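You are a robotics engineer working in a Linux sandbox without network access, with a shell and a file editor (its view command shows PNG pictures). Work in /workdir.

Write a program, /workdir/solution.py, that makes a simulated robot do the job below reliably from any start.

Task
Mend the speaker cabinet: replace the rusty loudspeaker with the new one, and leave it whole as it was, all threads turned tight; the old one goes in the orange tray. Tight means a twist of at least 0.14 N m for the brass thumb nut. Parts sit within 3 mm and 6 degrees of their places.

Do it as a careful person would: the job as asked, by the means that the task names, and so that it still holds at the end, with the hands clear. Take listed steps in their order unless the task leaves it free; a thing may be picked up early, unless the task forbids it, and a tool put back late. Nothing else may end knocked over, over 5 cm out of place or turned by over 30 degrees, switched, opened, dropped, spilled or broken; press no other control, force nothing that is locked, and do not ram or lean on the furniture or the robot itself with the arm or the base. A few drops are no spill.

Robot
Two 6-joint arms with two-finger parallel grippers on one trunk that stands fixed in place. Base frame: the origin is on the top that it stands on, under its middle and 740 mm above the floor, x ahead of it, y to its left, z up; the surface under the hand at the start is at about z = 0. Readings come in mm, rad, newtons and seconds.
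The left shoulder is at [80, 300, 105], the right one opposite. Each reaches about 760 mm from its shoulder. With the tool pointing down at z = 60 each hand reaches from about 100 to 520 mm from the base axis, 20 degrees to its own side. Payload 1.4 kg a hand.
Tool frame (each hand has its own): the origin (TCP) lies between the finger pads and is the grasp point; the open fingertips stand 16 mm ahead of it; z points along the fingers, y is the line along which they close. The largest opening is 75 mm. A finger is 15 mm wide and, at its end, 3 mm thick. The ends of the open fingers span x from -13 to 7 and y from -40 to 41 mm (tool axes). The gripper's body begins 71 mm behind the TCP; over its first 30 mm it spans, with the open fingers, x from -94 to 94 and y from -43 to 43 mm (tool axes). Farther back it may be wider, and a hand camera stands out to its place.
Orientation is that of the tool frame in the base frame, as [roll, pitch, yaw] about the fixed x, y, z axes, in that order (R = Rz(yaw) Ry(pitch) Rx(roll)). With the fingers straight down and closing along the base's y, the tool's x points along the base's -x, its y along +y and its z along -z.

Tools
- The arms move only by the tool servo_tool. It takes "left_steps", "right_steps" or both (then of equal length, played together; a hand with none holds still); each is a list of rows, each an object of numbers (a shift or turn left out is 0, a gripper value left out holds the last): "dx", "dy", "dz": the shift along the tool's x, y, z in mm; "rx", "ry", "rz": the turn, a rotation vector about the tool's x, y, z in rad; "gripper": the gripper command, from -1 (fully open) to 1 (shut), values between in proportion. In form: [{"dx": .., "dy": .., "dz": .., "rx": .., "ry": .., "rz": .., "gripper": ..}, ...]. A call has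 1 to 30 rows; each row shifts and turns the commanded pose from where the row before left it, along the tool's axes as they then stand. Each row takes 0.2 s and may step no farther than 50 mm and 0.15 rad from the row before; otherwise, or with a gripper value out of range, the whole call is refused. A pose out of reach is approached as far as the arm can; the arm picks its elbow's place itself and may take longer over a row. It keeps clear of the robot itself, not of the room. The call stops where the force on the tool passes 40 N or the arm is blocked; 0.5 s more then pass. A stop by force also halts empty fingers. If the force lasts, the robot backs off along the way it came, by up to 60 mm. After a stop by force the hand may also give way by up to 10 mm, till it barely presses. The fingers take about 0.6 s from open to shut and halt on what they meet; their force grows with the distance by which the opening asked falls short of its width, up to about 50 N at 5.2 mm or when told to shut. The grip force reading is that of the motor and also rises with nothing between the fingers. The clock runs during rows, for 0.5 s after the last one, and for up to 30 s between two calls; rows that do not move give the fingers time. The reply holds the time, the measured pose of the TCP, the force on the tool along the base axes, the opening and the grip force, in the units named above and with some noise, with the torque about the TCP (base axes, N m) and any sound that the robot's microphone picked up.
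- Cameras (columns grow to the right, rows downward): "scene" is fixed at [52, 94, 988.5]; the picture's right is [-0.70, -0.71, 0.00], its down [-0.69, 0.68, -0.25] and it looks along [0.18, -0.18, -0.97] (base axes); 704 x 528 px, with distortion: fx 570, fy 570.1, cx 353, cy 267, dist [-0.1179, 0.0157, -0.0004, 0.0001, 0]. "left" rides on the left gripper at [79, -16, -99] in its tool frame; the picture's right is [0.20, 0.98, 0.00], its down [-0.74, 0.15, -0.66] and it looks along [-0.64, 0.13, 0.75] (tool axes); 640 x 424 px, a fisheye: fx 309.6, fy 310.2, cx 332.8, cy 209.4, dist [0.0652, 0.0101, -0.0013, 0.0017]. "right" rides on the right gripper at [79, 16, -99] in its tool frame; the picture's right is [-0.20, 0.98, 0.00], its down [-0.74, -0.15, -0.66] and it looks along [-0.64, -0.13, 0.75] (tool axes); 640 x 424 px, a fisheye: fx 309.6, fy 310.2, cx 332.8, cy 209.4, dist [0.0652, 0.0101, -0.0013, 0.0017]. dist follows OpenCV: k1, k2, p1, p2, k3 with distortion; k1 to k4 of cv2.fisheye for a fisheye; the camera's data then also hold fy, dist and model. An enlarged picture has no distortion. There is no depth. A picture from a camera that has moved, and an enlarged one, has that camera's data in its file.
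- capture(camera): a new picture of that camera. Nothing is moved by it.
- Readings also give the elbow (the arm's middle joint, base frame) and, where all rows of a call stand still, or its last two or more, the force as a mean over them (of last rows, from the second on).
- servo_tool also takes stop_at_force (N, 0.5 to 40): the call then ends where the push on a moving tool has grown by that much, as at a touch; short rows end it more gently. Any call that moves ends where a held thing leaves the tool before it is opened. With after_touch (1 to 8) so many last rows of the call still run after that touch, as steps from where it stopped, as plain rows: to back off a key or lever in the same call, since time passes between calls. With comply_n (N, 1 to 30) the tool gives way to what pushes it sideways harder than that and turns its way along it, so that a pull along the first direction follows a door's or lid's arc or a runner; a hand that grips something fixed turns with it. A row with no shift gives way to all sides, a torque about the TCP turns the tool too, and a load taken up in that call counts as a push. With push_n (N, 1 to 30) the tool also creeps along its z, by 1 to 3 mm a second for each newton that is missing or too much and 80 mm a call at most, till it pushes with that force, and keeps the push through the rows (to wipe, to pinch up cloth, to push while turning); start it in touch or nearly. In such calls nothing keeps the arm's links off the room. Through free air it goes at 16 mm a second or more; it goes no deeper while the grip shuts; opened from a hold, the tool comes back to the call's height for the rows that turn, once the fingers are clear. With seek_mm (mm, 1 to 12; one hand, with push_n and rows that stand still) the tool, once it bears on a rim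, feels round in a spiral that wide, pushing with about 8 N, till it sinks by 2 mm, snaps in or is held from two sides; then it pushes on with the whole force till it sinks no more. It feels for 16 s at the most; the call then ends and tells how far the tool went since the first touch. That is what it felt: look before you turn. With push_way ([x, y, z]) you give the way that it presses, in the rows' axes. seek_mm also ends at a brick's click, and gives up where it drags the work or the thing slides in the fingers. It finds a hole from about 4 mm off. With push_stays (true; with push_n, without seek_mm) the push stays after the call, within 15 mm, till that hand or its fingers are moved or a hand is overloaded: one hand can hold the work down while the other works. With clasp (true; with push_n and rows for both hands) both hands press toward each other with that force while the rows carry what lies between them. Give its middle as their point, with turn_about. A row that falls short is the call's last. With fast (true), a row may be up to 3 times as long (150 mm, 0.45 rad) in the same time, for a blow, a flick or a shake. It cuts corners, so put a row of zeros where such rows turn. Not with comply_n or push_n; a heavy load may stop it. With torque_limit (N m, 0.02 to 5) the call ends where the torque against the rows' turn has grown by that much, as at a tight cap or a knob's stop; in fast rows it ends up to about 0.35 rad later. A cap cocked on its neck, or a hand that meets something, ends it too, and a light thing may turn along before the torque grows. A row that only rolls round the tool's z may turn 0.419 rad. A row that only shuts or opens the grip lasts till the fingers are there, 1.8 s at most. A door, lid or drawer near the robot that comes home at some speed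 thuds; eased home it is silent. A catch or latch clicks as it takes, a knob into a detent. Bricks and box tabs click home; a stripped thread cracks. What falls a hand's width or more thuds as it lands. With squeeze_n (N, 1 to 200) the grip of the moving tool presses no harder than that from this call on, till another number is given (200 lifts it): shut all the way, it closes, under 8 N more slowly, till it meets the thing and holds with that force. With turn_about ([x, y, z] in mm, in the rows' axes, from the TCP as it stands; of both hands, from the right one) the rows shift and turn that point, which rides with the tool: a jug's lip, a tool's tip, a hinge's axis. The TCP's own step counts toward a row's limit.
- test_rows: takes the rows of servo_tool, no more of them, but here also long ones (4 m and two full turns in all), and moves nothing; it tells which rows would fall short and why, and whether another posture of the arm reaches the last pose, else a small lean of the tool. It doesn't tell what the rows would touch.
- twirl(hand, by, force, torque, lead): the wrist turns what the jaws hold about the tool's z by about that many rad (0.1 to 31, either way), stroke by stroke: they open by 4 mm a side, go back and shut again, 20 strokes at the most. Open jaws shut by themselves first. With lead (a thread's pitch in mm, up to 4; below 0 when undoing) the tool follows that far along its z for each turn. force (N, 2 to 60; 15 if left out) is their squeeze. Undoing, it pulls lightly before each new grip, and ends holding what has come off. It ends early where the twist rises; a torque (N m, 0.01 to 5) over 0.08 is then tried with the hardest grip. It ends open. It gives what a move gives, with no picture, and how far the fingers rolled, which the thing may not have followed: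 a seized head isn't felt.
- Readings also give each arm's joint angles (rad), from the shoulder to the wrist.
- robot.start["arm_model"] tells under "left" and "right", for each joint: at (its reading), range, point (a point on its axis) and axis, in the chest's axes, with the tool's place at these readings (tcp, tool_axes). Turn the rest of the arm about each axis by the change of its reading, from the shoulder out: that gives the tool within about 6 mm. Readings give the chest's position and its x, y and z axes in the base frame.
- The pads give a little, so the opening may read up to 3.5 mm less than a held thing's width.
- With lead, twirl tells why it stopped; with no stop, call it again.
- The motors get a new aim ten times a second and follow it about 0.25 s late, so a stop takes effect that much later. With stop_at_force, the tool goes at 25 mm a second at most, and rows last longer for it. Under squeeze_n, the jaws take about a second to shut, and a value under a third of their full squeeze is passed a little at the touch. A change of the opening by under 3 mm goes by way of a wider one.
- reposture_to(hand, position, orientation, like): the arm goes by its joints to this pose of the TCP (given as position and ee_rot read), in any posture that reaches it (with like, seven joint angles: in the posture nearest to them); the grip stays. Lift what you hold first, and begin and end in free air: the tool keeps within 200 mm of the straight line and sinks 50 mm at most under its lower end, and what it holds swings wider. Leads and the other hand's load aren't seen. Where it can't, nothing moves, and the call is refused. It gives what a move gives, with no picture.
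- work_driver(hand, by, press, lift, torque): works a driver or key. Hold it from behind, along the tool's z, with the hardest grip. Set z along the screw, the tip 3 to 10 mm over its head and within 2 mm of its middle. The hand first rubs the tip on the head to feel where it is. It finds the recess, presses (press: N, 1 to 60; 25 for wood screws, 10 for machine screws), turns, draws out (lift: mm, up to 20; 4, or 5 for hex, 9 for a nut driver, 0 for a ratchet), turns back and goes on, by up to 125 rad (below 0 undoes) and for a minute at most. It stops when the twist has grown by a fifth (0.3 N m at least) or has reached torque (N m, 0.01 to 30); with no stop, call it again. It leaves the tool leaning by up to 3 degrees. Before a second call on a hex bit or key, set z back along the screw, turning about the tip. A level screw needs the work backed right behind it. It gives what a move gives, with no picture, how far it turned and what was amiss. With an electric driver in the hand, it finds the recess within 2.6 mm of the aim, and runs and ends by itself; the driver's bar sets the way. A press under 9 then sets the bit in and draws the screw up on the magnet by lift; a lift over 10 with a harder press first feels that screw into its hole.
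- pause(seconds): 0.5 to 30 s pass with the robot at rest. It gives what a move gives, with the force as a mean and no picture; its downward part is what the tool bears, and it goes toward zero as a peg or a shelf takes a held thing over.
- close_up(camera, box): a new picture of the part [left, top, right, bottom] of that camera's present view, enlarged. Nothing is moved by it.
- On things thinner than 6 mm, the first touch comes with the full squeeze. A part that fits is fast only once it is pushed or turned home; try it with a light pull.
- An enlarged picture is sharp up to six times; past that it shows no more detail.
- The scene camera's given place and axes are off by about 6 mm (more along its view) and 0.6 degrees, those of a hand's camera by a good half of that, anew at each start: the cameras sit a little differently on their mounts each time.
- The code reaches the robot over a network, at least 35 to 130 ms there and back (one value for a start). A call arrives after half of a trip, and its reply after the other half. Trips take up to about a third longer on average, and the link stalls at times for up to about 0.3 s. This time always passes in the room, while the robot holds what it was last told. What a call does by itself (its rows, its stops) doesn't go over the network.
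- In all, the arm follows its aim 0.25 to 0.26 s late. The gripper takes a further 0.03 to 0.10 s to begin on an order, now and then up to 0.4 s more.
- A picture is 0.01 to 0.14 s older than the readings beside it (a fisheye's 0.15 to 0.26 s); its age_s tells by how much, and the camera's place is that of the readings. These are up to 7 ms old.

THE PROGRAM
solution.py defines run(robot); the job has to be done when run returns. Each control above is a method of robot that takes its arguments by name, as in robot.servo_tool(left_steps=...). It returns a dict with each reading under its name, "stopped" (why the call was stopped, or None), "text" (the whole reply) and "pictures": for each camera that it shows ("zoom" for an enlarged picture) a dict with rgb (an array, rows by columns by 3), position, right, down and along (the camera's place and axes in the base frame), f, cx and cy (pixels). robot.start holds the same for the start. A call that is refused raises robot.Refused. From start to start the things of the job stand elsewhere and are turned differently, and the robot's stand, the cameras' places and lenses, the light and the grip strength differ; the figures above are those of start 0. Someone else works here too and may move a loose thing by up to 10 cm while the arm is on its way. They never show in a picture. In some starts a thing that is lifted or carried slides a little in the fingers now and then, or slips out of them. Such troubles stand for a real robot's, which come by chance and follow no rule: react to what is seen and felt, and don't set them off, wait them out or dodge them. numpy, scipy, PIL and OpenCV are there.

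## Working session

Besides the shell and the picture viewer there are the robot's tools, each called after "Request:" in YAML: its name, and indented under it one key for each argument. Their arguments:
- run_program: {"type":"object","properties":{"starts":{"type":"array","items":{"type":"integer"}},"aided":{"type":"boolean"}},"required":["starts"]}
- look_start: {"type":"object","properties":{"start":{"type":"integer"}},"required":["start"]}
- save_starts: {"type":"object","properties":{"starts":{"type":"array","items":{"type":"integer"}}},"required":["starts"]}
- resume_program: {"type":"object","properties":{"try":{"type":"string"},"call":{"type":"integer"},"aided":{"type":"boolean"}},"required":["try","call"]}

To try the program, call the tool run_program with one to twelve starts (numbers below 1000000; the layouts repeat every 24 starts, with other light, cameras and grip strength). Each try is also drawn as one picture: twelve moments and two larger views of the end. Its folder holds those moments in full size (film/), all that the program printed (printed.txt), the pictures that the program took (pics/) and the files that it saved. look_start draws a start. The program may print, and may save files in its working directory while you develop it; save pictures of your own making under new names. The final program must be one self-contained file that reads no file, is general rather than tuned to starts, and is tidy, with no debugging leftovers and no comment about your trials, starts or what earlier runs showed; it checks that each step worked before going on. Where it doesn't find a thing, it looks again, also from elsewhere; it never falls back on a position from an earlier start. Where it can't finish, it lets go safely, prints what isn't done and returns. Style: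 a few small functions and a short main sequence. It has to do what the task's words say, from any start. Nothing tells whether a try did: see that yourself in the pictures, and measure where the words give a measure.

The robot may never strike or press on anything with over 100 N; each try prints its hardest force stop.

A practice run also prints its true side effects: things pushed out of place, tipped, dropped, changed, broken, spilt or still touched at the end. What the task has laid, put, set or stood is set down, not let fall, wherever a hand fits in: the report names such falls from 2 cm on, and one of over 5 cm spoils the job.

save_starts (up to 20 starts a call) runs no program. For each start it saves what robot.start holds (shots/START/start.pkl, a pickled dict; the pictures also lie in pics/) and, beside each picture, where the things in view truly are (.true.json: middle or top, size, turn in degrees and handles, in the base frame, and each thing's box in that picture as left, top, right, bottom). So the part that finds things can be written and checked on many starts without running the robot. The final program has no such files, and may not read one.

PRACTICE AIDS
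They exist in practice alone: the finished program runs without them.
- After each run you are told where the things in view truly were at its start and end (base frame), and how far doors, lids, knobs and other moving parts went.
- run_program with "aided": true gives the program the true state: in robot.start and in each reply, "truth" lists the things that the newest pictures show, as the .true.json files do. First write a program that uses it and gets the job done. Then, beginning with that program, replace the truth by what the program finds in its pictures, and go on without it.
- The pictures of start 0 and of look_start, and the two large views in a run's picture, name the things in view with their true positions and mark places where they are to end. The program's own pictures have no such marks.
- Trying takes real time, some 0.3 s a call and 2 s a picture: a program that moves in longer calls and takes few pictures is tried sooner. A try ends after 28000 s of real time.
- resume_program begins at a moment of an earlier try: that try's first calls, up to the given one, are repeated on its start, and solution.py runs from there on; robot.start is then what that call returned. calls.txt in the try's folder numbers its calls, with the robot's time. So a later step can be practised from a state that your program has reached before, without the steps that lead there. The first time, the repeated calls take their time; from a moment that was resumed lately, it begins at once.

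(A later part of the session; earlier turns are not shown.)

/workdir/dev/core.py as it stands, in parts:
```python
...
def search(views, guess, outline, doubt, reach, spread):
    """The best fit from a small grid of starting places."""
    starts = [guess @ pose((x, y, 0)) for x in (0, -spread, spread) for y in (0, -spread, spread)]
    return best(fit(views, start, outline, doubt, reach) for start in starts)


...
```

```bash
cd /workdir/dev; cat > ts.py <<'E'
import sys,glob,re,numpy as np,collections
for d in sorted(glob.glob('/workdir/runs/%s_start*'%sys.argv[1])):
    cur=None
    for l in open(d+'/trace.txt'):
        if 'FELL' in l:
            T=eval(l[l.index('['):]); t=min(T,key=lambda t:(t[0][2]>60 and abs(abs(t[1][0])-60)<5 and abs(t[1][1])<6, -np.inf if 0 else t[0][2]<10)) if T else None
            cur=[l[:6].strip(),l.split('FELL')[1].split()[1],t and [int(x) for x in t[1]],t and t[2],[]]
        elif cur and re.search(r' ! (pick|put|choose_grasp|find) ',l):
            cur[4].append(next((k for k in ('in the way','get to','between','come up','no room','moved','where it was','slipped','go into','found','reach','stopped','taken') if k in l),l[15:60]))
        elif cur and '===== park' not in l and '< pick' in l: cur[4].append('PICK')
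        elif cur and ('RESULT' in l or 'Error' in l):
            print(d.split('start')[1],*cur[:4],' '.join(l[12:].split()[1:2]),int(float(l[:6])-float(cur[0])) if 'RESULT' in l else l[:80],','.join(cur[4])); cur=None
E
python3 ts.py 031 | cut -c1-220
```

```text
11 240.2 nut [-47, -58, 22] 67 ok 134 PICK,PICK
11 405.0 nut [12, -56, 21] 23 ok 126 between,in the way,PICK
11 566.2 nut [3, 0, 63] 0 ok 51 PICK
11 650.1 nut [10, -11, 63] 0 ok 46 PICK
11 892.3 nut [-22, -8, 64] 0 ok 50 PICK
11 972.2 nut [-71, -15, 17] 0 fail 207 where it was,where it was,where it was,where it was,where it was,where it was,in the way,where it was,where it was,where it was,where it was,where it was
11 1214.6 bar [59, 74, 36] 0 ok 71 PICK
11 1316.5 bar [-79, -106, 5] 180 ok 70 PICK
14 238.4 nut [-41, 2, 64] 0 ok 102 PICK,slipped,PICK
14 366.7 nut [-34, -59, 22] 90 fail 449 in the way,get to,between,in the way,in the way,in the way,stopped,in the way,PICK,stopped,stopped,stopped
14 1014.9 nut [18, 54, 22] 151 ok 140 PICK,PICK
14 1188.9 bar [-62, 70, 37] 0 ok 74 PICK
14 1291.4 bar [44, -58, 32] 28 ok 55 PICK
17 230.3 nut [-11, -59, 22] 90 fail 614 in the way,in the way,in the way,in the way,in the way,get to,in the way,no room,in the way,get to,get to,PICK
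17 1030.4 nut [67, -120, 7] 180 fail 197 in the way,in the way,in the way,in the way,where it was,in the way,in the way,in the way,where it was,in the way,where it was,where it was
17 1256.8 bar [1, -1, 53] 0 ok 82 PICK
17 1421.6 bar [0, 0, 53] 0 ok 52 PICK
2 249.3 nut [39, 26, 24] 0 fail 295 get to,get to,where it was,where it was,where it was,where it was,no room,no room,where it was,no room,no room,where it was
2 741.4 nut [38, 26, 24] 1 ok 49 PICK
2 816.0 nut [38, 26, 24] 1 ok 104 where it was,in the way,PICK
2 948.8 nut [40, 25, 23] 1 ok 510 between,between,between,between,between,between,PICK
20 240.8 nut [-28, 58, 19] 44 ok 95 in the way,PICK
20 366.0 nut [-22, 54, 18] 9 fail 393 in the way,in the way,in the way,in the way,in the way,in the way,in the way,in the way,in the way,in the way,in the way,in the way
20 950.9 nut [-22, 57, 18] 8 fail 407 in the way,in the way,in the way,in the way,in the way,in the way,in the way,come up,in the way,in the way,in the way,in the way
23 234.4 nut [-63, 2, 68] 0 ok 50 PICK
23 313.2 nut [5, -71, 38] 0 ok 60 PICK
23 408.7 nut [50, 42, 17] 0 fail 437 between,between,in the way,PICK,slipped,stopped,stopped,in the way,stopped,stopped,stopped,PICK,PICK,stopped
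23 1064.0 nut [22, -3, 65] 0 ok 49 PICK
23 1138.1 bar [10, 102, 4] 0 ok 93 PICK
23 1259.3 bar [55, 50, 36] 7 ok 73 PICK
27 225.9 nut [5, -4, 63] 0 ok 53 PICK
27 310.8 nut [-48, -52, 17] 0 ok 58 PICK
27 395.8 nut [12, -95, 6] 180 fail 208 stopped,stopped,in the way,stopped,stopped,stopped,stopped,stopped,stopped,stopped,stopped,stopped
27 781.2 nut [17, 56, 21] 159 ok 119 PICK,PICK
27 935.3 nut [-37, 46, 21] 158 ok 201 come up,PICK,PICK
27 1176.6 bar [43, 11, 28] 12 ok 189 in the way,no room,PICK
30 235.7 nut [-69, 52, 22] 90 fail 76 PICK,stopped,stopped,stopped,stopped,stopped,stopped,stopped,stopped,stopped,stopped,stopped,stopped
30 554.5 nut [73, -51, 17] 180 ok 348 PICK,come up,in the way,PICK,go into,PICK
30 938.7 nut [-59, 22, 19] 0 fail 347 stopped,stopped,stopped,stopped,stopped,between,stopped,where it was,where it was,where it was,where it was,where it was
30 1315.7 bar [32, 44, 34] 8 ok 75 PICK
36 234.0 nut [-13, -56, 21] 158 fail 486 get to,get to,get to,get to,get to,no room,in the way,in the way,get to,in the way,in the way,in the way
36 901.6 nut [-13, -56, 20] 158 ok 250 PICK,in the way,PICK,PICK
36 1193.8 bar [66, -108, 26] 18 ok 60 PICK
36 1280.6 bar [29, -32, 36] 95 ok 248 get to,get to,PICK,in the way,PICK
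39 239.0 nut [23, 58, 21] 90 fail 413 in the way,in the way,in the way,in the way,in the way,in the way,in the way,in the way,in the way,in the way,in the way,in the way
39 839.1 nut [23, 58, 22] 90 fail 149 stopped,stopped,stopped,PICK,stopped,stopped,stopped,stopped,stopped,stopped,stopped,stopped,stopped
39 1041.0 bar [54, -30, 33] 5 ok 425 stopped,stopped,stopped,stopped,stopped,stopped,stopped,stopped,PICK
5 245.6 nut [47, 55, 18] 180 fail 441 in the way,in the way,in the way,in the way,in the way,in the way,in the way,in the way,in the way,in the way,between,in the way
5 903.8 nut [46, 53, 17] 180 ok 57 PICK
5 995.0 nut [46, 53, 17] 180 ok 50 PICK
5 1074.4 nut [44, 54, 17] 180 ok 60 PICK
5 1179.9 bar [-66, -34, 45] 166 ok 54 PICK
5 1264.2 bar [78, -53, 36] 174 ok 63 PICK
8 242.1 nut [-59, 1, 68] 0 ok 54 PICK
8 326.6 nut [0, -54, 22] 148 ok 376 in the way,in the way,PICK,go into,in the way,in the way,PICK,PICK
8 899.0 nut [-83, -42, 17] 0 ok 77 in the way,PICK
8 1001.1 nut [-65, -93, 11] 90 ok 53 PICK
8 1084.6 nut [-71, 5, 20] 47 ok 59 PICK
8 1177.2 bar [-87, 66, 35] 0 ok 70 PICK
8 1278.2 bar [34, 34, 30] 8 ok 71 PICK
```

```bash
cd /workdir; awk '$1>=395 && $1<=470' runs/031_start27/trace.txt | grep -v "askew\|spot cab" | cut -c1-300 | head -24; echo; awk '$1>=255 && $1<=300' runs/031_start30/trace.txt | grep -v "askew\|spot cab" | cut -c1-300 | head -24; grep -h " \* " runs/031_*/trace.txt | sed 's/.*\* //; s/[0-9.-]\+/N/g' | cut -c1-170 | sort | uniq -c | sort -rn | head
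```

```text
 395.8  311   FELL thumb nut [([153.0, -129.0, 7.0], [12.0, -95.0, 6.0], 180), ([250.0, -171.0, 64.0], [60.0, -1.0, 63.0], 0)]
 395.8  311  ! travel the thumb nut slipped out of the fingers
 395.8  311  ===== park nut
 395.8  311  < parking nut = Place[ 124.  -120.     0.   -86.3] 
 395.8  311  > find nut
 398.0  313   > hunt nut
 400.0  314    < travel [ 194.  -196.7  111.5 -125.1] = None [-1.72  0.1   1.  ] 
 402.2  316    < travel [ 164.  -151.7  111.5 -125.1] = None [ 3.64 -0.09  0.97] 
 402.2  320   < hunt nut = True [ 153.9 -130.1   13.5  180. ] tilt 180 astray True true [153.0, -129.0, 7.0] -133.0 tilt 180
 402.2  320  < choose_grasp nut Place[ 124.  -120.     0.   -86.3] = [ 6.2  0.  -1.3  0. ] skew 2.39 hand z [ 0.68  0.   -0.73] y [-0.    1.    0.01] room 7
 402.2  320  > pick nut [ 6.2  0.  -1.3  0. ]
 420.2  322    * ['the right forearm leant on something, up to 63 N', 'hardest press of base, trunk or arm so far: 61 N', 'stopped in row 8 (right hand): the arm was blocked (forearm on something outside); the commanded pose is now the measured one'] [0.9, 3.1, -0.9]
 422.3  322   ! travel the arm was stopped on its way
 422.3  322  ! pick the arm was stopped on its way
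 422.3  322  < parking nut = Place[ 124.  -120.     0.   -86.3] 
 422.3  322  > find nut
 422.3  323   * ['hardest press of base, trunk or arm so far: 61 N'] [2.0, 2.9, 0.4]
 423.2  324   * ['hardest press of base, trunk or arm so far: 61 N'] [-0.4, -1.7, -1.3]
 424.5  324   > hunt nut
 424.5  325     * ['the right forearm leant on something, up to 20 N', 'hardest press of base, trunk or arm so far: 61 N'] [-2.6, 0.8, -0.5]
 430.4  325    < travel [ 204.4 -256.4  111.5 -142.3] = None [-0.47  1.39  0.24] 
 430.4  327     * ['hardest press of base, trunk or arm so far: 61 N'] [1.9, 1.0, 0.4]
 432.7  327    < travel [ 174.4 -211.4  111.5 -142.3] = None [ 0.41 -0.85 -1.08] 
 432.7  331   < hunt nut = True [ 153.5 -129.5   13.8 -128.5] tilt 179 astray True true [153.0, -129.0, 7.0] -133.0 tilt 180

 264.5  182   < travel [ 275.2  -33.4   29.2 -174.6] = None [1.45 0.51 0.89] 
 267.1  187   < line_up nut [-37.8  -5.9   6.5 -58.4] 2 = None [ 0.72 -1.   -1.25  1.1   0.05  0.38]
 269.3  190   < line_up nut [ -9.8  -6.    6.5 -58.4] 1 = None [ 0.4  -0.71 -0.86  0.9   0.4   0.92]
 274.5  195  < pick nut [ -9.8  -6.    6.5 -58.4] = None F [-1.1, -0.4, -2.7] Mz 0.01 w 12.7 
 274.5  195  > put Place[ 112.  -128.     0.   -81.4]
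 276.4  197   < check_hold =  [0.72, 0.25, 0.24, 0.69, 0.71, 0.69, 0.11, 0.71, 0.7] [-0.33  6.42 11.79] tilt [ -0.11 -57.28]
 276.4  197   < choose_goal Place[ 112.  -128.     0.   -81.4] =  [ 112.  -128.    10.9   36.7] tilt 0.99 room 22
 276.4  198    * ['the right upper arm leant on something, up to 37 N', 'stopped in row 20 (right hand): the arm was blocked (upper arm on something outside); the commanded pose is now the measured one'] [0.0, 0.6, -2.0]
 281.8  198   ! travel the arm was stopped on its way
 281.8  198  ! put the arm was stopped on its way
 281.8  198  < parking nut = Place[ 112.  -128.     0.   -81.8] 
 281.8  198  > put Place[ 112.  -128.     0.   -81.8]
 282.7  200   < check_hold =  [0.56, 0.56, 0.56, 0.15, 0.57, 0.18, 0.55, 0.57, 0.13] [ 0.54  6.4  15.01] tilt [  0.18 -57.28]
 282.7  200   < choose_goal Place[ 112.  -128.     0.   -81.8] =  [ 112.  -128.    10.8   -8.7] tilt 0.99 room 22
 282.7  201    * ['the right upper arm leant on something, up to 43 N', 'hardest press of base, trunk or arm so far: 39 N', 'stopped in row 3 (right hand): the arm was blocked (upper arm on something outside); the commanded pose is now the measured one'] [-0.4, 3.1, 0.6]
 284.5  201   ! travel the arm was stopped on its way
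 284.5  201  ! put the arm was stopped on its way
 284.5  201  < parking nut = Place[ 112.  -128.     0.   -81.8] 
 284.5  201  > put Place[ 112.  -128.     0.   -81.8]
 284.5  202   * ['the right upper arm leant on something, up to 7 N', 'hardest press of base, trunk or arm so far: 39 N'] [-1.4, 2.8, -2.8]
 285.3  203   < check_hold =  [0.61, 0.61, 0.23, 0.6, 0.59, 0.59, 0.18, 0.58, 0.61] [ 0.55  6.36 15.12] tilt [ -0.01 -57.28]
 285.3  203   < choose_goal Place[ 112.  -128.     0.   -81.8] =  [ 112.  -128.    10.7   38.8] tilt 0.99 room 21
 285.3  204    * ['the right upper arm leant on something, up to 35 N', 'hardest press of base, trunk or arm so far: 39 N', 'stopped in row 3 (right hand): the arm was blocked (upper arm on something outside); the commanded pose is now the measured one'] [-1.1, 3.6, 0.1]
 287.4  204   ! travel the arm was stopped on its way
   1496 ['hardest press of base, trunk or arm so far: N N'] [N, N, N]
    114 ["right hand out of reach, approached as far as the arm can: row N (row N: the arm would meet the robot's body; short by N mm and N rad)"] [N, N, N]
     67 ["stopped in row N (right hand): the force on the tool changed by as much as was asked; the commanded pose now lies on the row's line, as far along as the tool got"] [N, 
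     64 ['the right forearm leant on something, up to N N', 'hardest press of base, trunk or arm so far: N N'] [N, N, N]
     37 ['the right forearm leant on something, up to N N', 'hardest press of base, trunk or arm so far: N N', 'stopped in row N (right hand): the arm was blocked (forearm on som
     29 ['the right upper arm leant on something, up to N N', 'hardest press of base, trunk or arm so far: N N'] [N, N, N]
     18 ['the right upper arm leant on something, up to N N', 'hardest press of base, trunk or arm so far: N N', 'stopped in row N (right hand): the arm was blocked (upper arm on
      5 ['the right forearm leant on something, up to N N'] [N, N, N]
      4 ['the right upper arm leant on something, up to N N', 'hardest press of base, trunk or arm so far: N N', 'stopped in row N (right hand): the arm was blocked; the commande
      3 ['the right forearm leant on something, up to N N', 'hardest press of base, trunk or arm so far: N N', 'stopped in row N (right hand): the arm was blocked; the commanded 
```

```bash
cd /workdir/dev; ls; cat core.py
```

```text
S.pkl
b1.py
core.py
core_v1.py
core_v2.py
core_v3.py
core_v4.py
core_v5.py
data.py
dbg.py
dr.py
drop.py
drop_v1.py
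e1.py
e2.py
e3.py
e4.py
e5.py
e6.py
e7.py
e8.py
e9.py
fing.npy
fit0.py
fv.py
h1.py
h2.py
h3.py
hook.py
job.py
job_v1.py
job_v2.py
job_v3.py
job_v4.py
job_v5.py
lib0.py
logs.py
m1.py
m2.py
m3.py
mk
o1.py
o10.py
o11.py
o12.py
o13.py
o14.py
o15.py
o16.py
o17.py
o2.py
o3.py
o4.py
o5.py
o6.py
o7.py
o8.py
o9.py
off.py
r1.py
s1.py
s2.py
show.py
smoke.py
t1.py
t10.py
t11.py
t2.py
t3.py
t4.py
t5.py
t6.py
t7.py
t8.py
t9.py
toss.py
ts.py
viz.py
"""Swap the loudspeaker of a speaker cabinet with the right arm, guided by its hand camera."""
from contextlib import suppress
from dataclasses import dataclass
from itertools import islice, product
from typing import Callable

import cv2
import numpy as np
from scipy.ndimage import gaussian_filter1d
from scipy.optimize import least_squares
from scipy.spatial.transform import Rotation

UP = np.array([0.0, 0.0, 1.0])
TIP = 14.5
MOUNT_AXES = [[-0.20265, -0.73818, -0.64344], [0.97925, -0.15268, -0.13326], [0.00013, -0.6571, 0.7538]]
MOUNT_PLACE = [79.0, 16.0, -99.4]
BODY = [(x, y, -68) for x in (-94, -45, 15) for y in (-43, 0, 43)] + [(-94, -43, -101), (-94, 43, -101), (96, 16, -99), (79, 33, -99), (79, -1, -99), (83, 16, -80)]
BRIGHT, RED, BRASS, BLUE, EITHER = range(5)
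ANY_COLOUR = np.float32([1, 0.6, 0, 0.6])
CELL = 4.0
TABLE = np.moveaxis(np.mgrid[0:560:CELL, -800:240:CELL, 0:1], 0, -1)[:, :, 0]


class Trouble(Exception):
    """The job can't go on."""


class Upset(Trouble):
    """Something slipped, moved or didn't fit: the step has to be begun again."""


# ---------------------------------------------------------------- poses

def pose(place=(0, 0, 0), turn=(0, 0, 0)):
    T = np.eye(4)
    turn = np.asarray(turn, float)
    T[:3, :3] = cv2.Rodrigues(turn)[0] if turn.ndim == 1 else Rotation.from_matrix(turn).as_matrix()
    T[:3, 3] = place
    return T


def inverse(T):
    out = np.eye(4)
    out[:3, :3] = T[:3, :3].T
    out[:3, 3] = -T[:3, :3].T @ T[:3, 3]
    return out


def apply(T, points):
    return np.asarray(points) @ T[:3, :3].T + T[:3, 3]


def turn_of(T):
    return Rotation.from_matrix(T[:3, :3]).as_rotvec()


def yaw_of(T):
    return np.arctan2(T[1, 0], T[0, 0])


def gap(A, B):
    """Shift and turn, in the outer axes, that take pose A to pose B."""
    return np.r_[B[:3, 3] - A[:3, 3], turn_of(B @ inverse(A))]


def flat(place, yaw=0.0):
    return pose(place, yaw * UP)


def hanging(place, yaw=0.0, lean=0.0):
    """Hand pose with the fingers down; at yaw 0 the camera is on the robot's side."""
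    return flat(place, yaw) @ pose(turn=(0, np.pi - lean, 0))


def raised(T, height):
    return pose(height * UP) @ T


def skew(grasp):
    """How far a grasp, in a thing's frame, is from one straight down on its middle."""
    return np.arccos(np.clip(-grasp[2, 2], -1, 1)) + max(abs(grasp[0, 3]) - 10, 0) / 20


def way_out(hand):
    """The way up between the fingers."""
    way = UP - hand[2, 1] * hand[:3, 1]
    return way / np.linalg.norm(way)


def between(A, B, stride, turn=0.135):
    """Evenly spaced poses on the straight way from A to B."""
    way = gap(A, B)
    count = int(np.ceil(max(np.linalg.norm(way[:3]) / stride, np.linalg.norm(way[3:]) / turn, 1)))
    return [pose(A[:3, 3] + s * way[:3], s * way[3:]) @ pose(turn=A[:3, :3]) for s in np.arange(1, count + 1) / count]


def wrap(angle, period=2 * np.pi):
    return (angle + period / 2) % period - period / 2


# ---------------------------------------------------------------- outlines
# An outline has one row per sample: point, tangent, and the colour channel that rises to the tangent's left.

def line(a, b, channel, n):
    a, b = np.array(a, float), np.array(b, float)
    share = (np.arange(n)[:, None] + 0.5) / n
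    return np.c_[a + (b - a) * share, np.tile((b - a) / np.linalg.norm(b - a), (n, 1)), np.full(n, channel)]


def circle(centre, radius, channel, n, sense=1):
    angle = (np.arange(n) + 0.5) * 2 * np.pi / n
    out = np.c_[np.cos(angle), np.sin(angle), 0 * angle]
    return np.c_[centre + radius * out, sense * np.cross(UP, out), np.full(n, channel)]


def near_rim(eye, radius, height, n):
    rim = circle((0, 0, height), radius, EITHER, n)
    return rim[rim[:, :2] @ eye[:2] > 3 * radius ** 2]


def drum(eye, radius, bottom, top, channel, n):
    """Silhouette of a cylinder about z, seen from any side."""
    parts, bearing, off = [], np.arctan2(eye[1], eye[0]), np.hypot(*eye[:2])
    for z in (bottom, top):
        rim = circle((0, 0, z), radius, channel, n, np.sign(eye[2] - z))
        parts.append(rim[(rim[:, :2] @ eye[:2] > radius ** 2) == ((eye[2] > z) != (z == top))])
    for side in (-1, 1):
        ends = apply(flat((0, 0, 0), bearing + side * np.arccos(radius / max(off, radius))), [(radius, 0, bottom), (radius, 0, top)])
        parts.append(line(*ends[::side], channel, int(n * (top - bottom) / (6.3 * radius) * off / np.linalg.norm(eye))))
    return np.vstack(parts)


def beside(rows, eye, height, radius):
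    """The rows that show beside a disc about z."""
    share = (height - rows[:, 2:3]) / (eye[2] - rows[:, 2:3])
    return rows[np.linalg.norm(rows[:, :2] + (eye[:2] - rows[:, :2]) * share, axis=1) > radius]


def cabinet_outline(eye):
    parts = [drum(eye, 51.57, 12.1, 16.7, BRIGHT, 72) * (1, 1, 1, -1, -1, -1, 1)]
    for out, far, half in (((1, 0, 0), 105, 75), ((0, 1, 0), 75, 105), ((-1, 0, 0), 105, 75), ((0, -1, 0), 75, 105)):
        out = np.array(out, float)
        along, side = np.cross(UP, out), eye @ out

        def rounded(axis, radius):
            sight = np.array([axis - side, 30.64 - eye[2]])
            sight *= radius / np.linalg.norm(sight)
            return (axis - sight[1]) * out + (30.64 + sight[0]) * UP

        if side < far:
            mid = rounded(far - 1.36, 1.36)
            parts.append(line(mid - along * (half - 4), mid + along * (half - 4), RED, half // 2))
        mid = (far - 7.95) * out + 12.1 * UP if side < far - 8 else rounded(far - 6.59, -1.36)
        parts.append(line(mid - along * (half - 16), mid + along * (half - 16), BRIGHT, half // 4))
    label = [(-90, -63.55, 12.1), (-20, -63.55, 12.1), (-20, -54.5, 12.1), (-90, -54.5, 12.1)]
    parts += [line(label[i], label[(i + 1) % 4], BRIGHT, (14, 3)[i % 2]) for i in range(4) if i or eye[1] > -75]
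    return np.vstack(parts)


def nut_outline(eye):
    parts = [drum(eye, 10.87, 3.75, 13, BRASS, 96), beside(drum(eye, 6.9, 0, 3.7, BRASS, 60), eye, 3.75, 11.5)]
    slant = (eye[2] - 8) / np.linalg.norm(eye)
    if slant > 0.2:
        parts += [near_rim(eye, 10.87, 13, 48), circle((0, 0, 13), 2.8, EITHER, 40)]
    if slant < -0.2:
        parts[0] = beside(parts[0], eye, 0, 6.9)
        parts += [near_rim(eye, 10.87, 3.75, 48), near_rim(eye, 6.9, 3.75, 48), near_rim(eye, 6.9, 0, 48), circle((0, 0, 0), 3.7, EITHER, 24)]
    return np.vstack(parts)


def bar_outline(eye):
    faces = {0: eye[2] < 0, 9: eye[2] > 9}
    parts = [circle((x, 0, z), 4, EITHER, 24) for x in (-60, 60) for z in faces if faces[z] and abs(eye[2]) > 0.3 * np.linalg.norm(eye)]
    corners = np.array([(-68, -10), (68, -10), (71, -7), (71, 7), (68, 10), (-68, 10), (-71, 7), (-71, -7)])
    for a, b, n in zip(corners, np.roll(corners, -1, 0), (30, 3, 12, 3) * 2):
        facing = (eye[:2] - a) @ (b[1] - a[1], a[0] - b[0]) > 0
        parts += [line((*a, z), (*b, z), EITHER, n) for z in faces if faces[z] != facing]
    return np.vstack(parts)


def speaker_outline(eye, disc=EITHER):
    flange = np.vstack([drum(eye, 46, 0, 2.5, EITHER, 96), circle((0, 0, 5), 39.6, EITHER, 24)])
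    magnet = np.vstack([circle((0, 0, z), 21.7, EITHER, 40) for z in (33.2, 36.3)])
    facing = magnet[:, :2] @ eye[:2] > 1000
    return np.vstack([circle((0, 0, 38), 17, disc, 48), magnet[facing == (magnet[:, 2] < 35)], beside(beside(flange, eye, 38, 24), eye, 21, 24)])


def new_speaker_outline(eye):
    return speaker_outline(eye, BLUE)


def tray_outline(eye):
    parts = []
    for out, far, half in (((1, 0, 0), 64, 70), ((0, 1, 0), 80, 54), ((-1, 0, 0), 64, 70), ((0, -1, 0), 80, 54)):
        out = np.array(out, float)
        mid = far * out + 24 * UP if eye @ out < far + 0.15 * eye[2] else (far - 4) * out
        parts.append(line(mid - np.cross(UP, out) * half, mid + np.cross(UP, out) * half, RED, half // 2))
    return np.vstack(parts)


def finger_outline(eye):
    edges = [((5.35, -37.5, 14.5), (-3.85, -37.5, 14.5)), ((-5.68, -37.52, 14.02), (-24.35, -38.19, -4.59)),
             ((7.11, -43.34, -7.65), (5.68, -41.05, 13.93)), ((7.98, -46.41, -20.9), (7.74, -45.21, -17.27)),
             ((-3.19, 37.5, 14.32), (5.59, 37.5, 14.48)), ((-25.36, 38.25, -6.11), (-5.32, 37.52, 14.12)),
             ((5.7, 41.05, 13.64), (7.28, 44.25, -10.18)), ((7.56, 45.01, -14.53), (7.83, 46.42, -18.56))]
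    return np.vstack([line(a, b, BRIGHT, 14) for a, b in edges])


def hand_hulls(opening):
    """Convex pieces, in the hand's frame, that cover the fingers and the gripper's body."""
    hulls = [[(x, y, -60) for x in (14, -95) for y in np.linspace(-70, 70, 8)]]
    for side in (-1, 1):
        tip = [(x, y, TIP + 1) for x in (6.5, -5) for y in (-0.6, 4.4)]
        waist = [(x, y, -12) for x in (8.5, -31) for y in (-0.6, 8)]
        root = [(x, y, -60) for x in (12, -60) for y in (-0.6, 30)]
        hulls += [[(x, side * (y + opening / 2), z) for x, y, z in part] for part in (tip + waist, waist + root)]
    return hulls


def finger_points(opening):
    z = np.linspace(-60, TIP, 14)
    back, front, thick = (np.interp(z, (-60, -12, TIP), ends) for ends in ((-60, -31, -5), (12, 8.5, 6), (20, 8, 4)))
    return np.vstack([np.c_[x, side * (opening / 2 + y), z] for x in np.linspace(back, front, 5) for y in (0 * z, thick) for side in (-1, 1)])


# ---------------------------------------------------------------- pictures

def project(pic, points):
    x, y, z = np.moveaxis(points, -1, 0)
    if pic.get("model") == "fisheye":
        r = np.hypot(x, y) + 1e-9
        angle = np.arctan2(r, z)
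        scale = angle * np.polyval([*pic["dist"][::-1], 1], angle ** 2) / r
    else:
        scale = 1 / np.maximum(z, 1.0)
        if "dist" in pic:
            k = pic["dist"]
            scale = scale * np.polyval([k[4], k[1], k[0], 1], np.minimum((x * x + y * y) * scale ** 2, 1.0))
    return np.stack([pic["cx"] + pic["f"] * x * scale, pic["cy"] + pic.get("fy", pic["f"]) * y * scale], -1)


def sample(image, pixels):
    pixels = pixels.astype(np.float32)
    return cv2.remap(image, pixels[..., 0], pixels[..., 1], cv2.INTER_LINEAR)


class View:
    """A picture, its camera's pose, and a mask of what isn't hidden."""

    def __init__(self, pic, camera):
        self.pic, self.camera = pic, camera
        red, green, blue = np.moveaxis(pic["rgb"].astype(np.float32), -1, 0)
        brass = 150 * (red + green - 2 * blue) / (red + green + 16)
        self.channels = np.dstack([(red + green + blue) / 3, 2 * (red - green), brass, blue - red])
        self.clear = np.zeros(red.shape, np.uint8)
        self.clear[4:-4, 4:-4] = 1

    def pixels(self, points, frame=np.eye(4)):
        return project(self.pic, apply(inverse(self.camera) @ frame, points))

    def hide(self, frame, hulls):
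        for hull in hulls:
            corners = np.clip(self.pixels(np.array(hull, float), frame), -5000, 5000)
            cv2.fillConvexPoly(self.clear, cv2.convexHull(np.int32(corners)), 0)
        return self

    def edges(self, frame, outline, reach):
        """For each sample: the best edge within `reach` pixels, its normal, its weight, and whether it is in view."""
        at = self.pixels(outline[:, :3], frame)
        along = self.pixels(outline[:, :3] + 0.1 * outline[:, 3:6], frame) - at
        along /= np.linalg.norm(along, axis=1, keepdims=True) + 1e-12
        normal = along[:, ::-1] * (1, -1)
        step = 1.0 if reach > 5 else 0.5
        offsets = np.arange(-reach - 2, reach + 2.1, step)
        grid = at[:, None] + offsets[:, None] * normal[:, None]
        values = sum(sample(self.channels, grid + k * along[:, None]) for k in range(-2, 3)) / 5
        rows, channel = np.arange(len(at)), outline[:, 6:].astype(int)
        slopes = gaussian_filter1d(values, (0.8 if reach < 8 else 1.3) / step, axis=1, order=1) / step
        slope = np.where(channel == EITHER, np.linalg.norm(slopes * ANY_COLOUR, axis=2), slopes[rows, :, channel[:, 0] % EITHER])
        contrast = slope / np.where(channel == BRASS, 70, gaussian_filter1d(values[..., BRIGHT], 2 / step) + 15)
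        peak = (slope >= np.roll(slope, -1, 1)) & (slope > np.roll(slope, 1, 1)) & (abs(offsets) <= reach)
        peak &= sample(self.clear, grid) > 0
        merit = np.where(peak, (np.minimum(contrast, 0.12) + 0.1 * contrast) * np.exp(-0.5 * (offsets / reach) ** 2), -1)
        best = np.clip(merit.argmax(1), 1, len(offsets) - 2)
        a, b, c = (slope[rows, best + k] for k in (-1, 0, 1))
        offset = offsets[best] + step * np.clip(0.5 * (a - c) / np.minimum(a - 2 * b + c, -1e-6), -1, 1)
        shown = sample(self.clear, at[:, None])[:, 0] > 0
        weight = shown * peak[rows, best] * np.clip((contrast[rows, best] - 0.02) / 0.04, 0, 1)
        return at + offset[:, None] * normal, normal, weight, shown

    def candidates(self, outline, centre, span, frames, cell, count=4):
        """The frames, shifted level to within `span` of a centre, whose outlines match the picture best."""
        eye = self.camera[:3, 3] - centre
        shapes = [outline(apply(inverse(frame), eye)) for frame in frames]
        n = int(span / cell)
        rim = int(max(abs(apply(frame, shape[:, :3])[:, :2]).max() for frame, shape in zip(frames, shapes)) / cell) + 2
        ticks = np.arange(-n - rim, n + rim + 1) * cell
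        plane = np.dstack([*np.meshgrid(ticks, ticks, indexing="ij"), np.zeros((len(ticks),) * 2)]) + centre
        layers, scores = {}, []

        def layer(level, channel):
            if (level, channel) not in layers:
                at = self.pixels(plane + level * UP)
                image, shown = cv2.GaussianBlur(sample(self.channels, at), (0, 0), 1), cv2.erode(sample(self.clear, at), None)
                scale = 0.06 * (70 if channel == BRASS else image[..., BRIGHT] + 15)
                slopes = np.array(np.gradient(image, axis=(0, 1))) * (shown / scale)[..., None]
                strongest = np.argmax(np.hypot(*slopes) * (ANY_COLOUR if channel == EITHER else np.eye(4)[channel]), -1)
                layers[level, channel] = [*np.take_along_axis(slopes, strongest[None, ..., None], -1)[..., 0], shown]
            return layers[level, channel]

        for frame, shape in zip(frames, shapes):
            shape = shape[::len(shape) // 70 + 1]
            total, seen = np.zeros((2, 2 * n + 1, 2 * n + 1), np.float32)
            points, along = apply(frame, shape[:, :3]), shape[:, 3:6] @ frame[:3, :3].T
            along = along[:, :2] - along[:, 2:] * eye[:2] / eye[2] + 1e-9
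            along /= np.linalg.norm(along, axis=1, keepdims=True)
            for (i, j, k), (tx, ty), channel in zip(np.int32(np.round(points / cell)) + (rim, rim, 0), along.tolist(), shape[:, 6]):
                gx, gy, shown = (part[i:i + 2 * n + 1, j:j + 2 * n + 1] for part in layer(k * cell, int(channel)))
                across = gy * tx - gx * ty
                total += np.clip((abs(across) if channel == EITHER else across) - 1.5 * abs(gx * tx + gy * ty), 0, 1)
                seen += shown
            scores.append(total / np.maximum(seen, 0.6 * len(shape)))
        scores, axes = np.array(scores), np.array(frames)[:, :3, 2]
        for _ in range(count):
            k, i, j = np.unravel_index(scores.argmax(), scores.shape)
            yield pose(plane[i + rim, j + rim]) @ frames[k], scores[k, i, j]
            scores[axes @ axes[k] > 0.9, max(i - 5, 0):i + 6, max(j - 5, 0):j + 6] = 0

    def tints(self, points=TABLE):
        """The tint at each point of a grid, and which of them are in view."""
        at = self.pixels(points)
        logs = np.log(sample(cv2.GaussianBlur(self.pic["rgb"], (0, 0), 1), at) + np.float32(4))
        return logs[..., 1:2] - logs[..., ::2], (sample(self.clear, at) > 0) & (apply(inverse(self.camera), points)[..., 2] > 0)

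    def spoke_turn(self, frame):
        """How far a speaker's six spokes are turned from its frame's x."""
        ring = circle((0, 0, 12), 33, BRIGHT, 120)[:, :3]
        facing = np.maximum(ring[:, :2] @ apply(inverse(frame), self.camera[:3, 3])[:2], 0)
        light = np.log(sample(self.channels, self.pixels(ring, frame)[None])[0, :, BRIGHT] + 10)
        spoke = facing * (light > np.mean(np.percentile(light[facing > 0], (15, 75))))
        return np.angle(spoke @ (ring[:, 0] + 1j * ring[:, 1]) ** 6) / 6


def fit(views, guess, outline, doubt, reach, axes=np.eye(4)):
    """Fit a thing's outline to the edges in the views. `doubt` is the guess's spread along and about `axes`.

    Returns the pose and the share of the visible outline that lies on an edge."""
    x, prior = np.zeros(6), np.diag(1 / np.square(doubt))

    def placed(x):
        return guess @ axes @ pose(x[:3], x[3:]) @ inverse(axes)

    def misses(x):
        frame = placed(x)
        return np.concatenate([((v.pixels(o[:, :3], frame) - e[0]) * e[1]).sum(1) for v, o, e in zip(views, shapes, found)])

    for span in [s for s in (40, 28, 20, 14, 9, 6, 4, 3, 3) if s <= reach]:
        shapes = [outline(apply(inverse(placed(x)), v.camera[:3, 3])) for v in views]
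        found = [v.edges(placed(x), o, span) for v, o in zip(views, shapes)]
        weight, shown = (np.concatenate([e[k] for e in found]) for k in (2, 3))
        miss = misses(x)
        slope = np.stack([(misses(x + d) - miss) * 1e4 for d in np.eye(6) * 1e-4], 1)
        for tolerance in (0.6, 0.35, 0.25, 0.2):
            w = weight / (1 + (miss / (span * tolerance)) ** 2) ** 2 / (0.3 * span) ** 2
            change = -np.linalg.solve(slope.T @ (slope * w[:, None]) + prior, slope.T @ (w * miss) + prior @ x)
            x, miss = x + change, miss + slope @ change
    near = abs(miss) < np.where(np.vstack(shapes)[:, 6] == BRASS, 2, 1.2)
    return placed(x), (weight * near).sum() / max(shown.sum(), 0.35 * len(shown))


def best(results):
    return max(results, key=lambda result: result[1])


def search(views, guess, outline, doubt, reach, spread):
    """The best fit from a small grid of starting places."""
    starts = [guess @ pose((x, y, 0)) for x in (0, -spread, spread) for y in (0, -spread, spread)]
    return best(fit(views, start, outline, doubt, reach) for start in starts)


# ---------------------------------------------------------------- the arm

class Arm:
    """The right arm, moved by where its fingers truly are rather than where they are read."""

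    def __init__(self, robot):
        self.robot, self.reply = robot, robot.start
        model = robot.start["arm_model"]["right"]
        self.used = [i for i, axis in enumerate(model["axis"]) if any(axis)]
        chest = np.array(robot.start["chest position"])
        self.axes = np.array(model["axis"])[self.used]
        self.axes /= np.linalg.norm(self.axes, axis=1, keepdims=True)
        self.pivots = np.array(model["point"])[self.used] + chest
        self.home, self.limits = np.array(model["at"])[self.used], np.array(model["range"])[self.used]
        self.home_tool = pose(model["tcp"] + chest, np.transpose(model["tool_axes"]))
        self.wrist = [self.pivots[4] - 43 * self.axes[4] + a * self.axes[3] + b * UP for a in (-29, 29) for b in (-29, 29)]
        self.errors = np.zeros(20)
        self.mount = pose(MOUNT_PLACE, MOUNT_AXES)

    def chain(self, joints):
        frames = [np.eye(4)]
        for axis, pivot, angle in zip(self.axes, self.pivots, joints - self.home):
            frames.append(frames[-1] @ pose(pivot, axis * angle) @ pose(-pivot))
        return frames[1:]

    def read_at(self, joints):
        return self.chain(joints)[-1] @ self.home_tool

    def bearing(self, place):
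        return np.arctan2(*(place[:2] - self.pivots[0, :2])[::-1])

    def true_at(self, joints, errors=None):
        """The hand's pose with joint offsets, sag, and small errors of base and tool."""
        e = self.errors if errors is None else errors
        sag = np.r_[0, e[18:20] * (np.sin(joints[1]) - 0.3, np.sin(joints[1] + joints[2]) - 1), 0, 0, 0]
        return pose(e[6:9], e[9:12]) @ self.read_at(joints + e[:6] + sag) @ pose(e[12:15], e[15:18])

    def solve(self, target, model, joints=None):
        """Joint angles at which `model` gives the target, or None."""
        if joints is None:
            bearing = self.bearing(target[:, 3])
            joints = np.array([bearing, 0.3, 1.6, 1.25, 1.57, wrap(bearing + np.pi - yaw_of(target))])
        for _ in range(25):
            here = model(joints)
            miss = gap(here, target)
            if abs(miss * (1, 1, 1, 300, 300, 300)).max() < 0.01:
                return joints
            frames = self.chain(joints)
            axes = np.array([f[:3, :3] @ a for f, a in zip(frames, self.axes)])
            arms = here[:3, 3] - np.array([apply(f, p) for f, p in zip(frames, self.pivots)])
            change = np.linalg.lstsq(np.c_[np.cross(axes, arms), axes].T, miss, rcond=None)[0]
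            joints = joints + change / max(1, abs(change).max() / 0.4)
        return None

    def posture(self, target, joints):
        """Joint angles for a pose; where the wrist can't bend far enough, the hand leans outward instead."""
        bearing = self.bearing(target[:, 3])
        axis = np.array([np.sin(bearing), -np.cos(bearing), 0])
        for lean in np.arange(0, 0.7, 0.012):
            found = self.solve(pose(target[:3, 3], lean * axis) @ pose(turn=target[:3, :3]), self.true_at, joints)
            if found is not None and found[3] < self.limits[3, 1] - 0.015 and found[2] > 0.45:
                return found
        raise Trouble("a pose is out of reach")

    def slack(self, joints):
        return min((joints - self.limits[:, 0]).min(), (self.limits[:, 1] - joints).min())

    def arc(self, start, end, stride=25.0, turn=0.13, lead=1.0):
        """Poses on the way round the arm's base; with `lead` under 1 the hand turns early, over 1 late."""
        def polar(T):
            bearing = self.bearing(T[:, 3])
            tilt = (flat((0, 0, 0), -bearing) @ T @ hanging((0, 0, 0)))[:3, :3]
            return np.r_[bearing, np.hypot(*(T[:2, 3] - self.pivots[0, :2])), T[2, 3], Rotation.from_matrix(tilt).as_euler("ZYX")]

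        def along(share):
            state = a + (b - a) * np.repeat([share, share ** lead if lead >= 1 else 1 - (1 - share) ** (1 / lead)], 3)
            tilt = pose((state[1], 0, state[2]), Rotation.from_euler("ZYX", state[3:]).as_matrix())
            return flat((*self.pivots[0, :2], 0), state[0]) @ tilt @ hanging((0, 0, 0))

        a, b = polar(start), polar(end)
        length = np.linalg.norm((b - a)[:3] * (max(a[1], b[1]), 1, 1))
        angle = abs(b[0] - a[0]) + np.linalg.norm((b - a)[3:]) * max(lead, 1 / lead)
        count = int(max(length / stride, angle / turn)) + 1
        return [along(k / count) for k in range(1, count + 1)]

    def joints(self):
        turn = Rotation.from_euler("xyz", self.reply["right_ee_rot"]).as_matrix()
        coarse = np.array(self.reply["right_joint angles"])[self.used]
        fine = self.solve(pose(self.reply["right_position"], turn), self.read_at, coarse)
        return coarse if fine is None else fine

    def hand(self):
        return self.true_at(self.joints())

    def opening(self):
        return self.reply["right_gripper_width"]

    def push(self):
        return self.reply["right_force"][2]

    def twist(self):
        return self.reply["right_moment"][2]

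    def call(self, rows, **options):
        self.reply = self.robot.servo_tool(right_steps=rows, **options)
        return self.reply["stopped"]

    def follow(self, poses, **options):
        """Go through the poses, one a row; returns why the move was stopped, if it was."""
        joints, rows = self.joints(), []
        last = self.read_at(joints)
        for target in poses:
            joints = self.posture(target, joints)
            for aim in between(last, self.read_at(joints), 48, 0.44 if options.get("fast") else 0.148):
                step, last = inverse(last) @ aim, aim
                rows.append(dict(zip(("dx", "dy", "dz", "rx", "ry", "rz"), map(float, np.r_[step[:3, 3], turn_of(step)]))))
        for first in range(0, len(rows), 30):
            if self.call(rows[first:first + 30], **options):
                break
        return self.reply["stopped"]

    def move(self, target, stride=25.0, **options):
        return self.follow(between(self.hand(), target, stride), **options)

    def grip(self, opening, **options):
        self.call([{"gripper": float(np.clip(1 - opening / 37.5, -1, 1))}, {}], **options)

    def picture(self, box=None):
        if box is None:
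            return self.robot.capture(camera="right")["pictures"]["right"]
        return self.robot.close_up(camera="right", box=[int(v) for v in box])["pictures"]["zoom"]

    def view(self, pic, joints):
        hand = self.true_at(joints)
        return View(pic, hand @ self.mount).hide(hand, hand_hulls(self.opening()))

    def calibrate(self, sightings, cabinet):
        """Fit the arm's errors to (joints, hand pose in the cabinet's frame) pairs.

        Returns the cabinet's pose and the largest miss in mm."""
        doubt = np.r_[0.01, 0.015, 0.02, 0.04, 0.04, 0.05, [30] * 3, [0.008] * 3, [1.5] * 3, [0.007] * 3, 0.02, 0.02]

        def misses(x):
            frame = flat((x[20], x[21], 0), x[22])
            seen = [gap(self.true_at(q, x[:20]), frame @ hand) / np.r_[[0.5] * 3, [0.0025] * 3] for q, hand in sightings]
            anchor = gap(self.true_at(self.home, x[:20]), self.home_tool)[:3] / 5
            return np.r_[np.concatenate(seen), x[:20] / doubt, anchor]

        start = np.r_[self.errors, cabinet[:2, 3], yaw_of(cabinet)]
        x = least_squares(misses, start, x_scale=np.r_[doubt, 5, 5, 0.05], loss="soft_l1", f_scale=2, max_nfev=25).x
        self.errors, cabinet = x[:20], flat((x[20], x[21], 0), x[22])
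        return cabinet, max(np.linalg.norm(gap(self.true_at(q), cabinet @ hand)[:3]) for q, hand in sightings)
```

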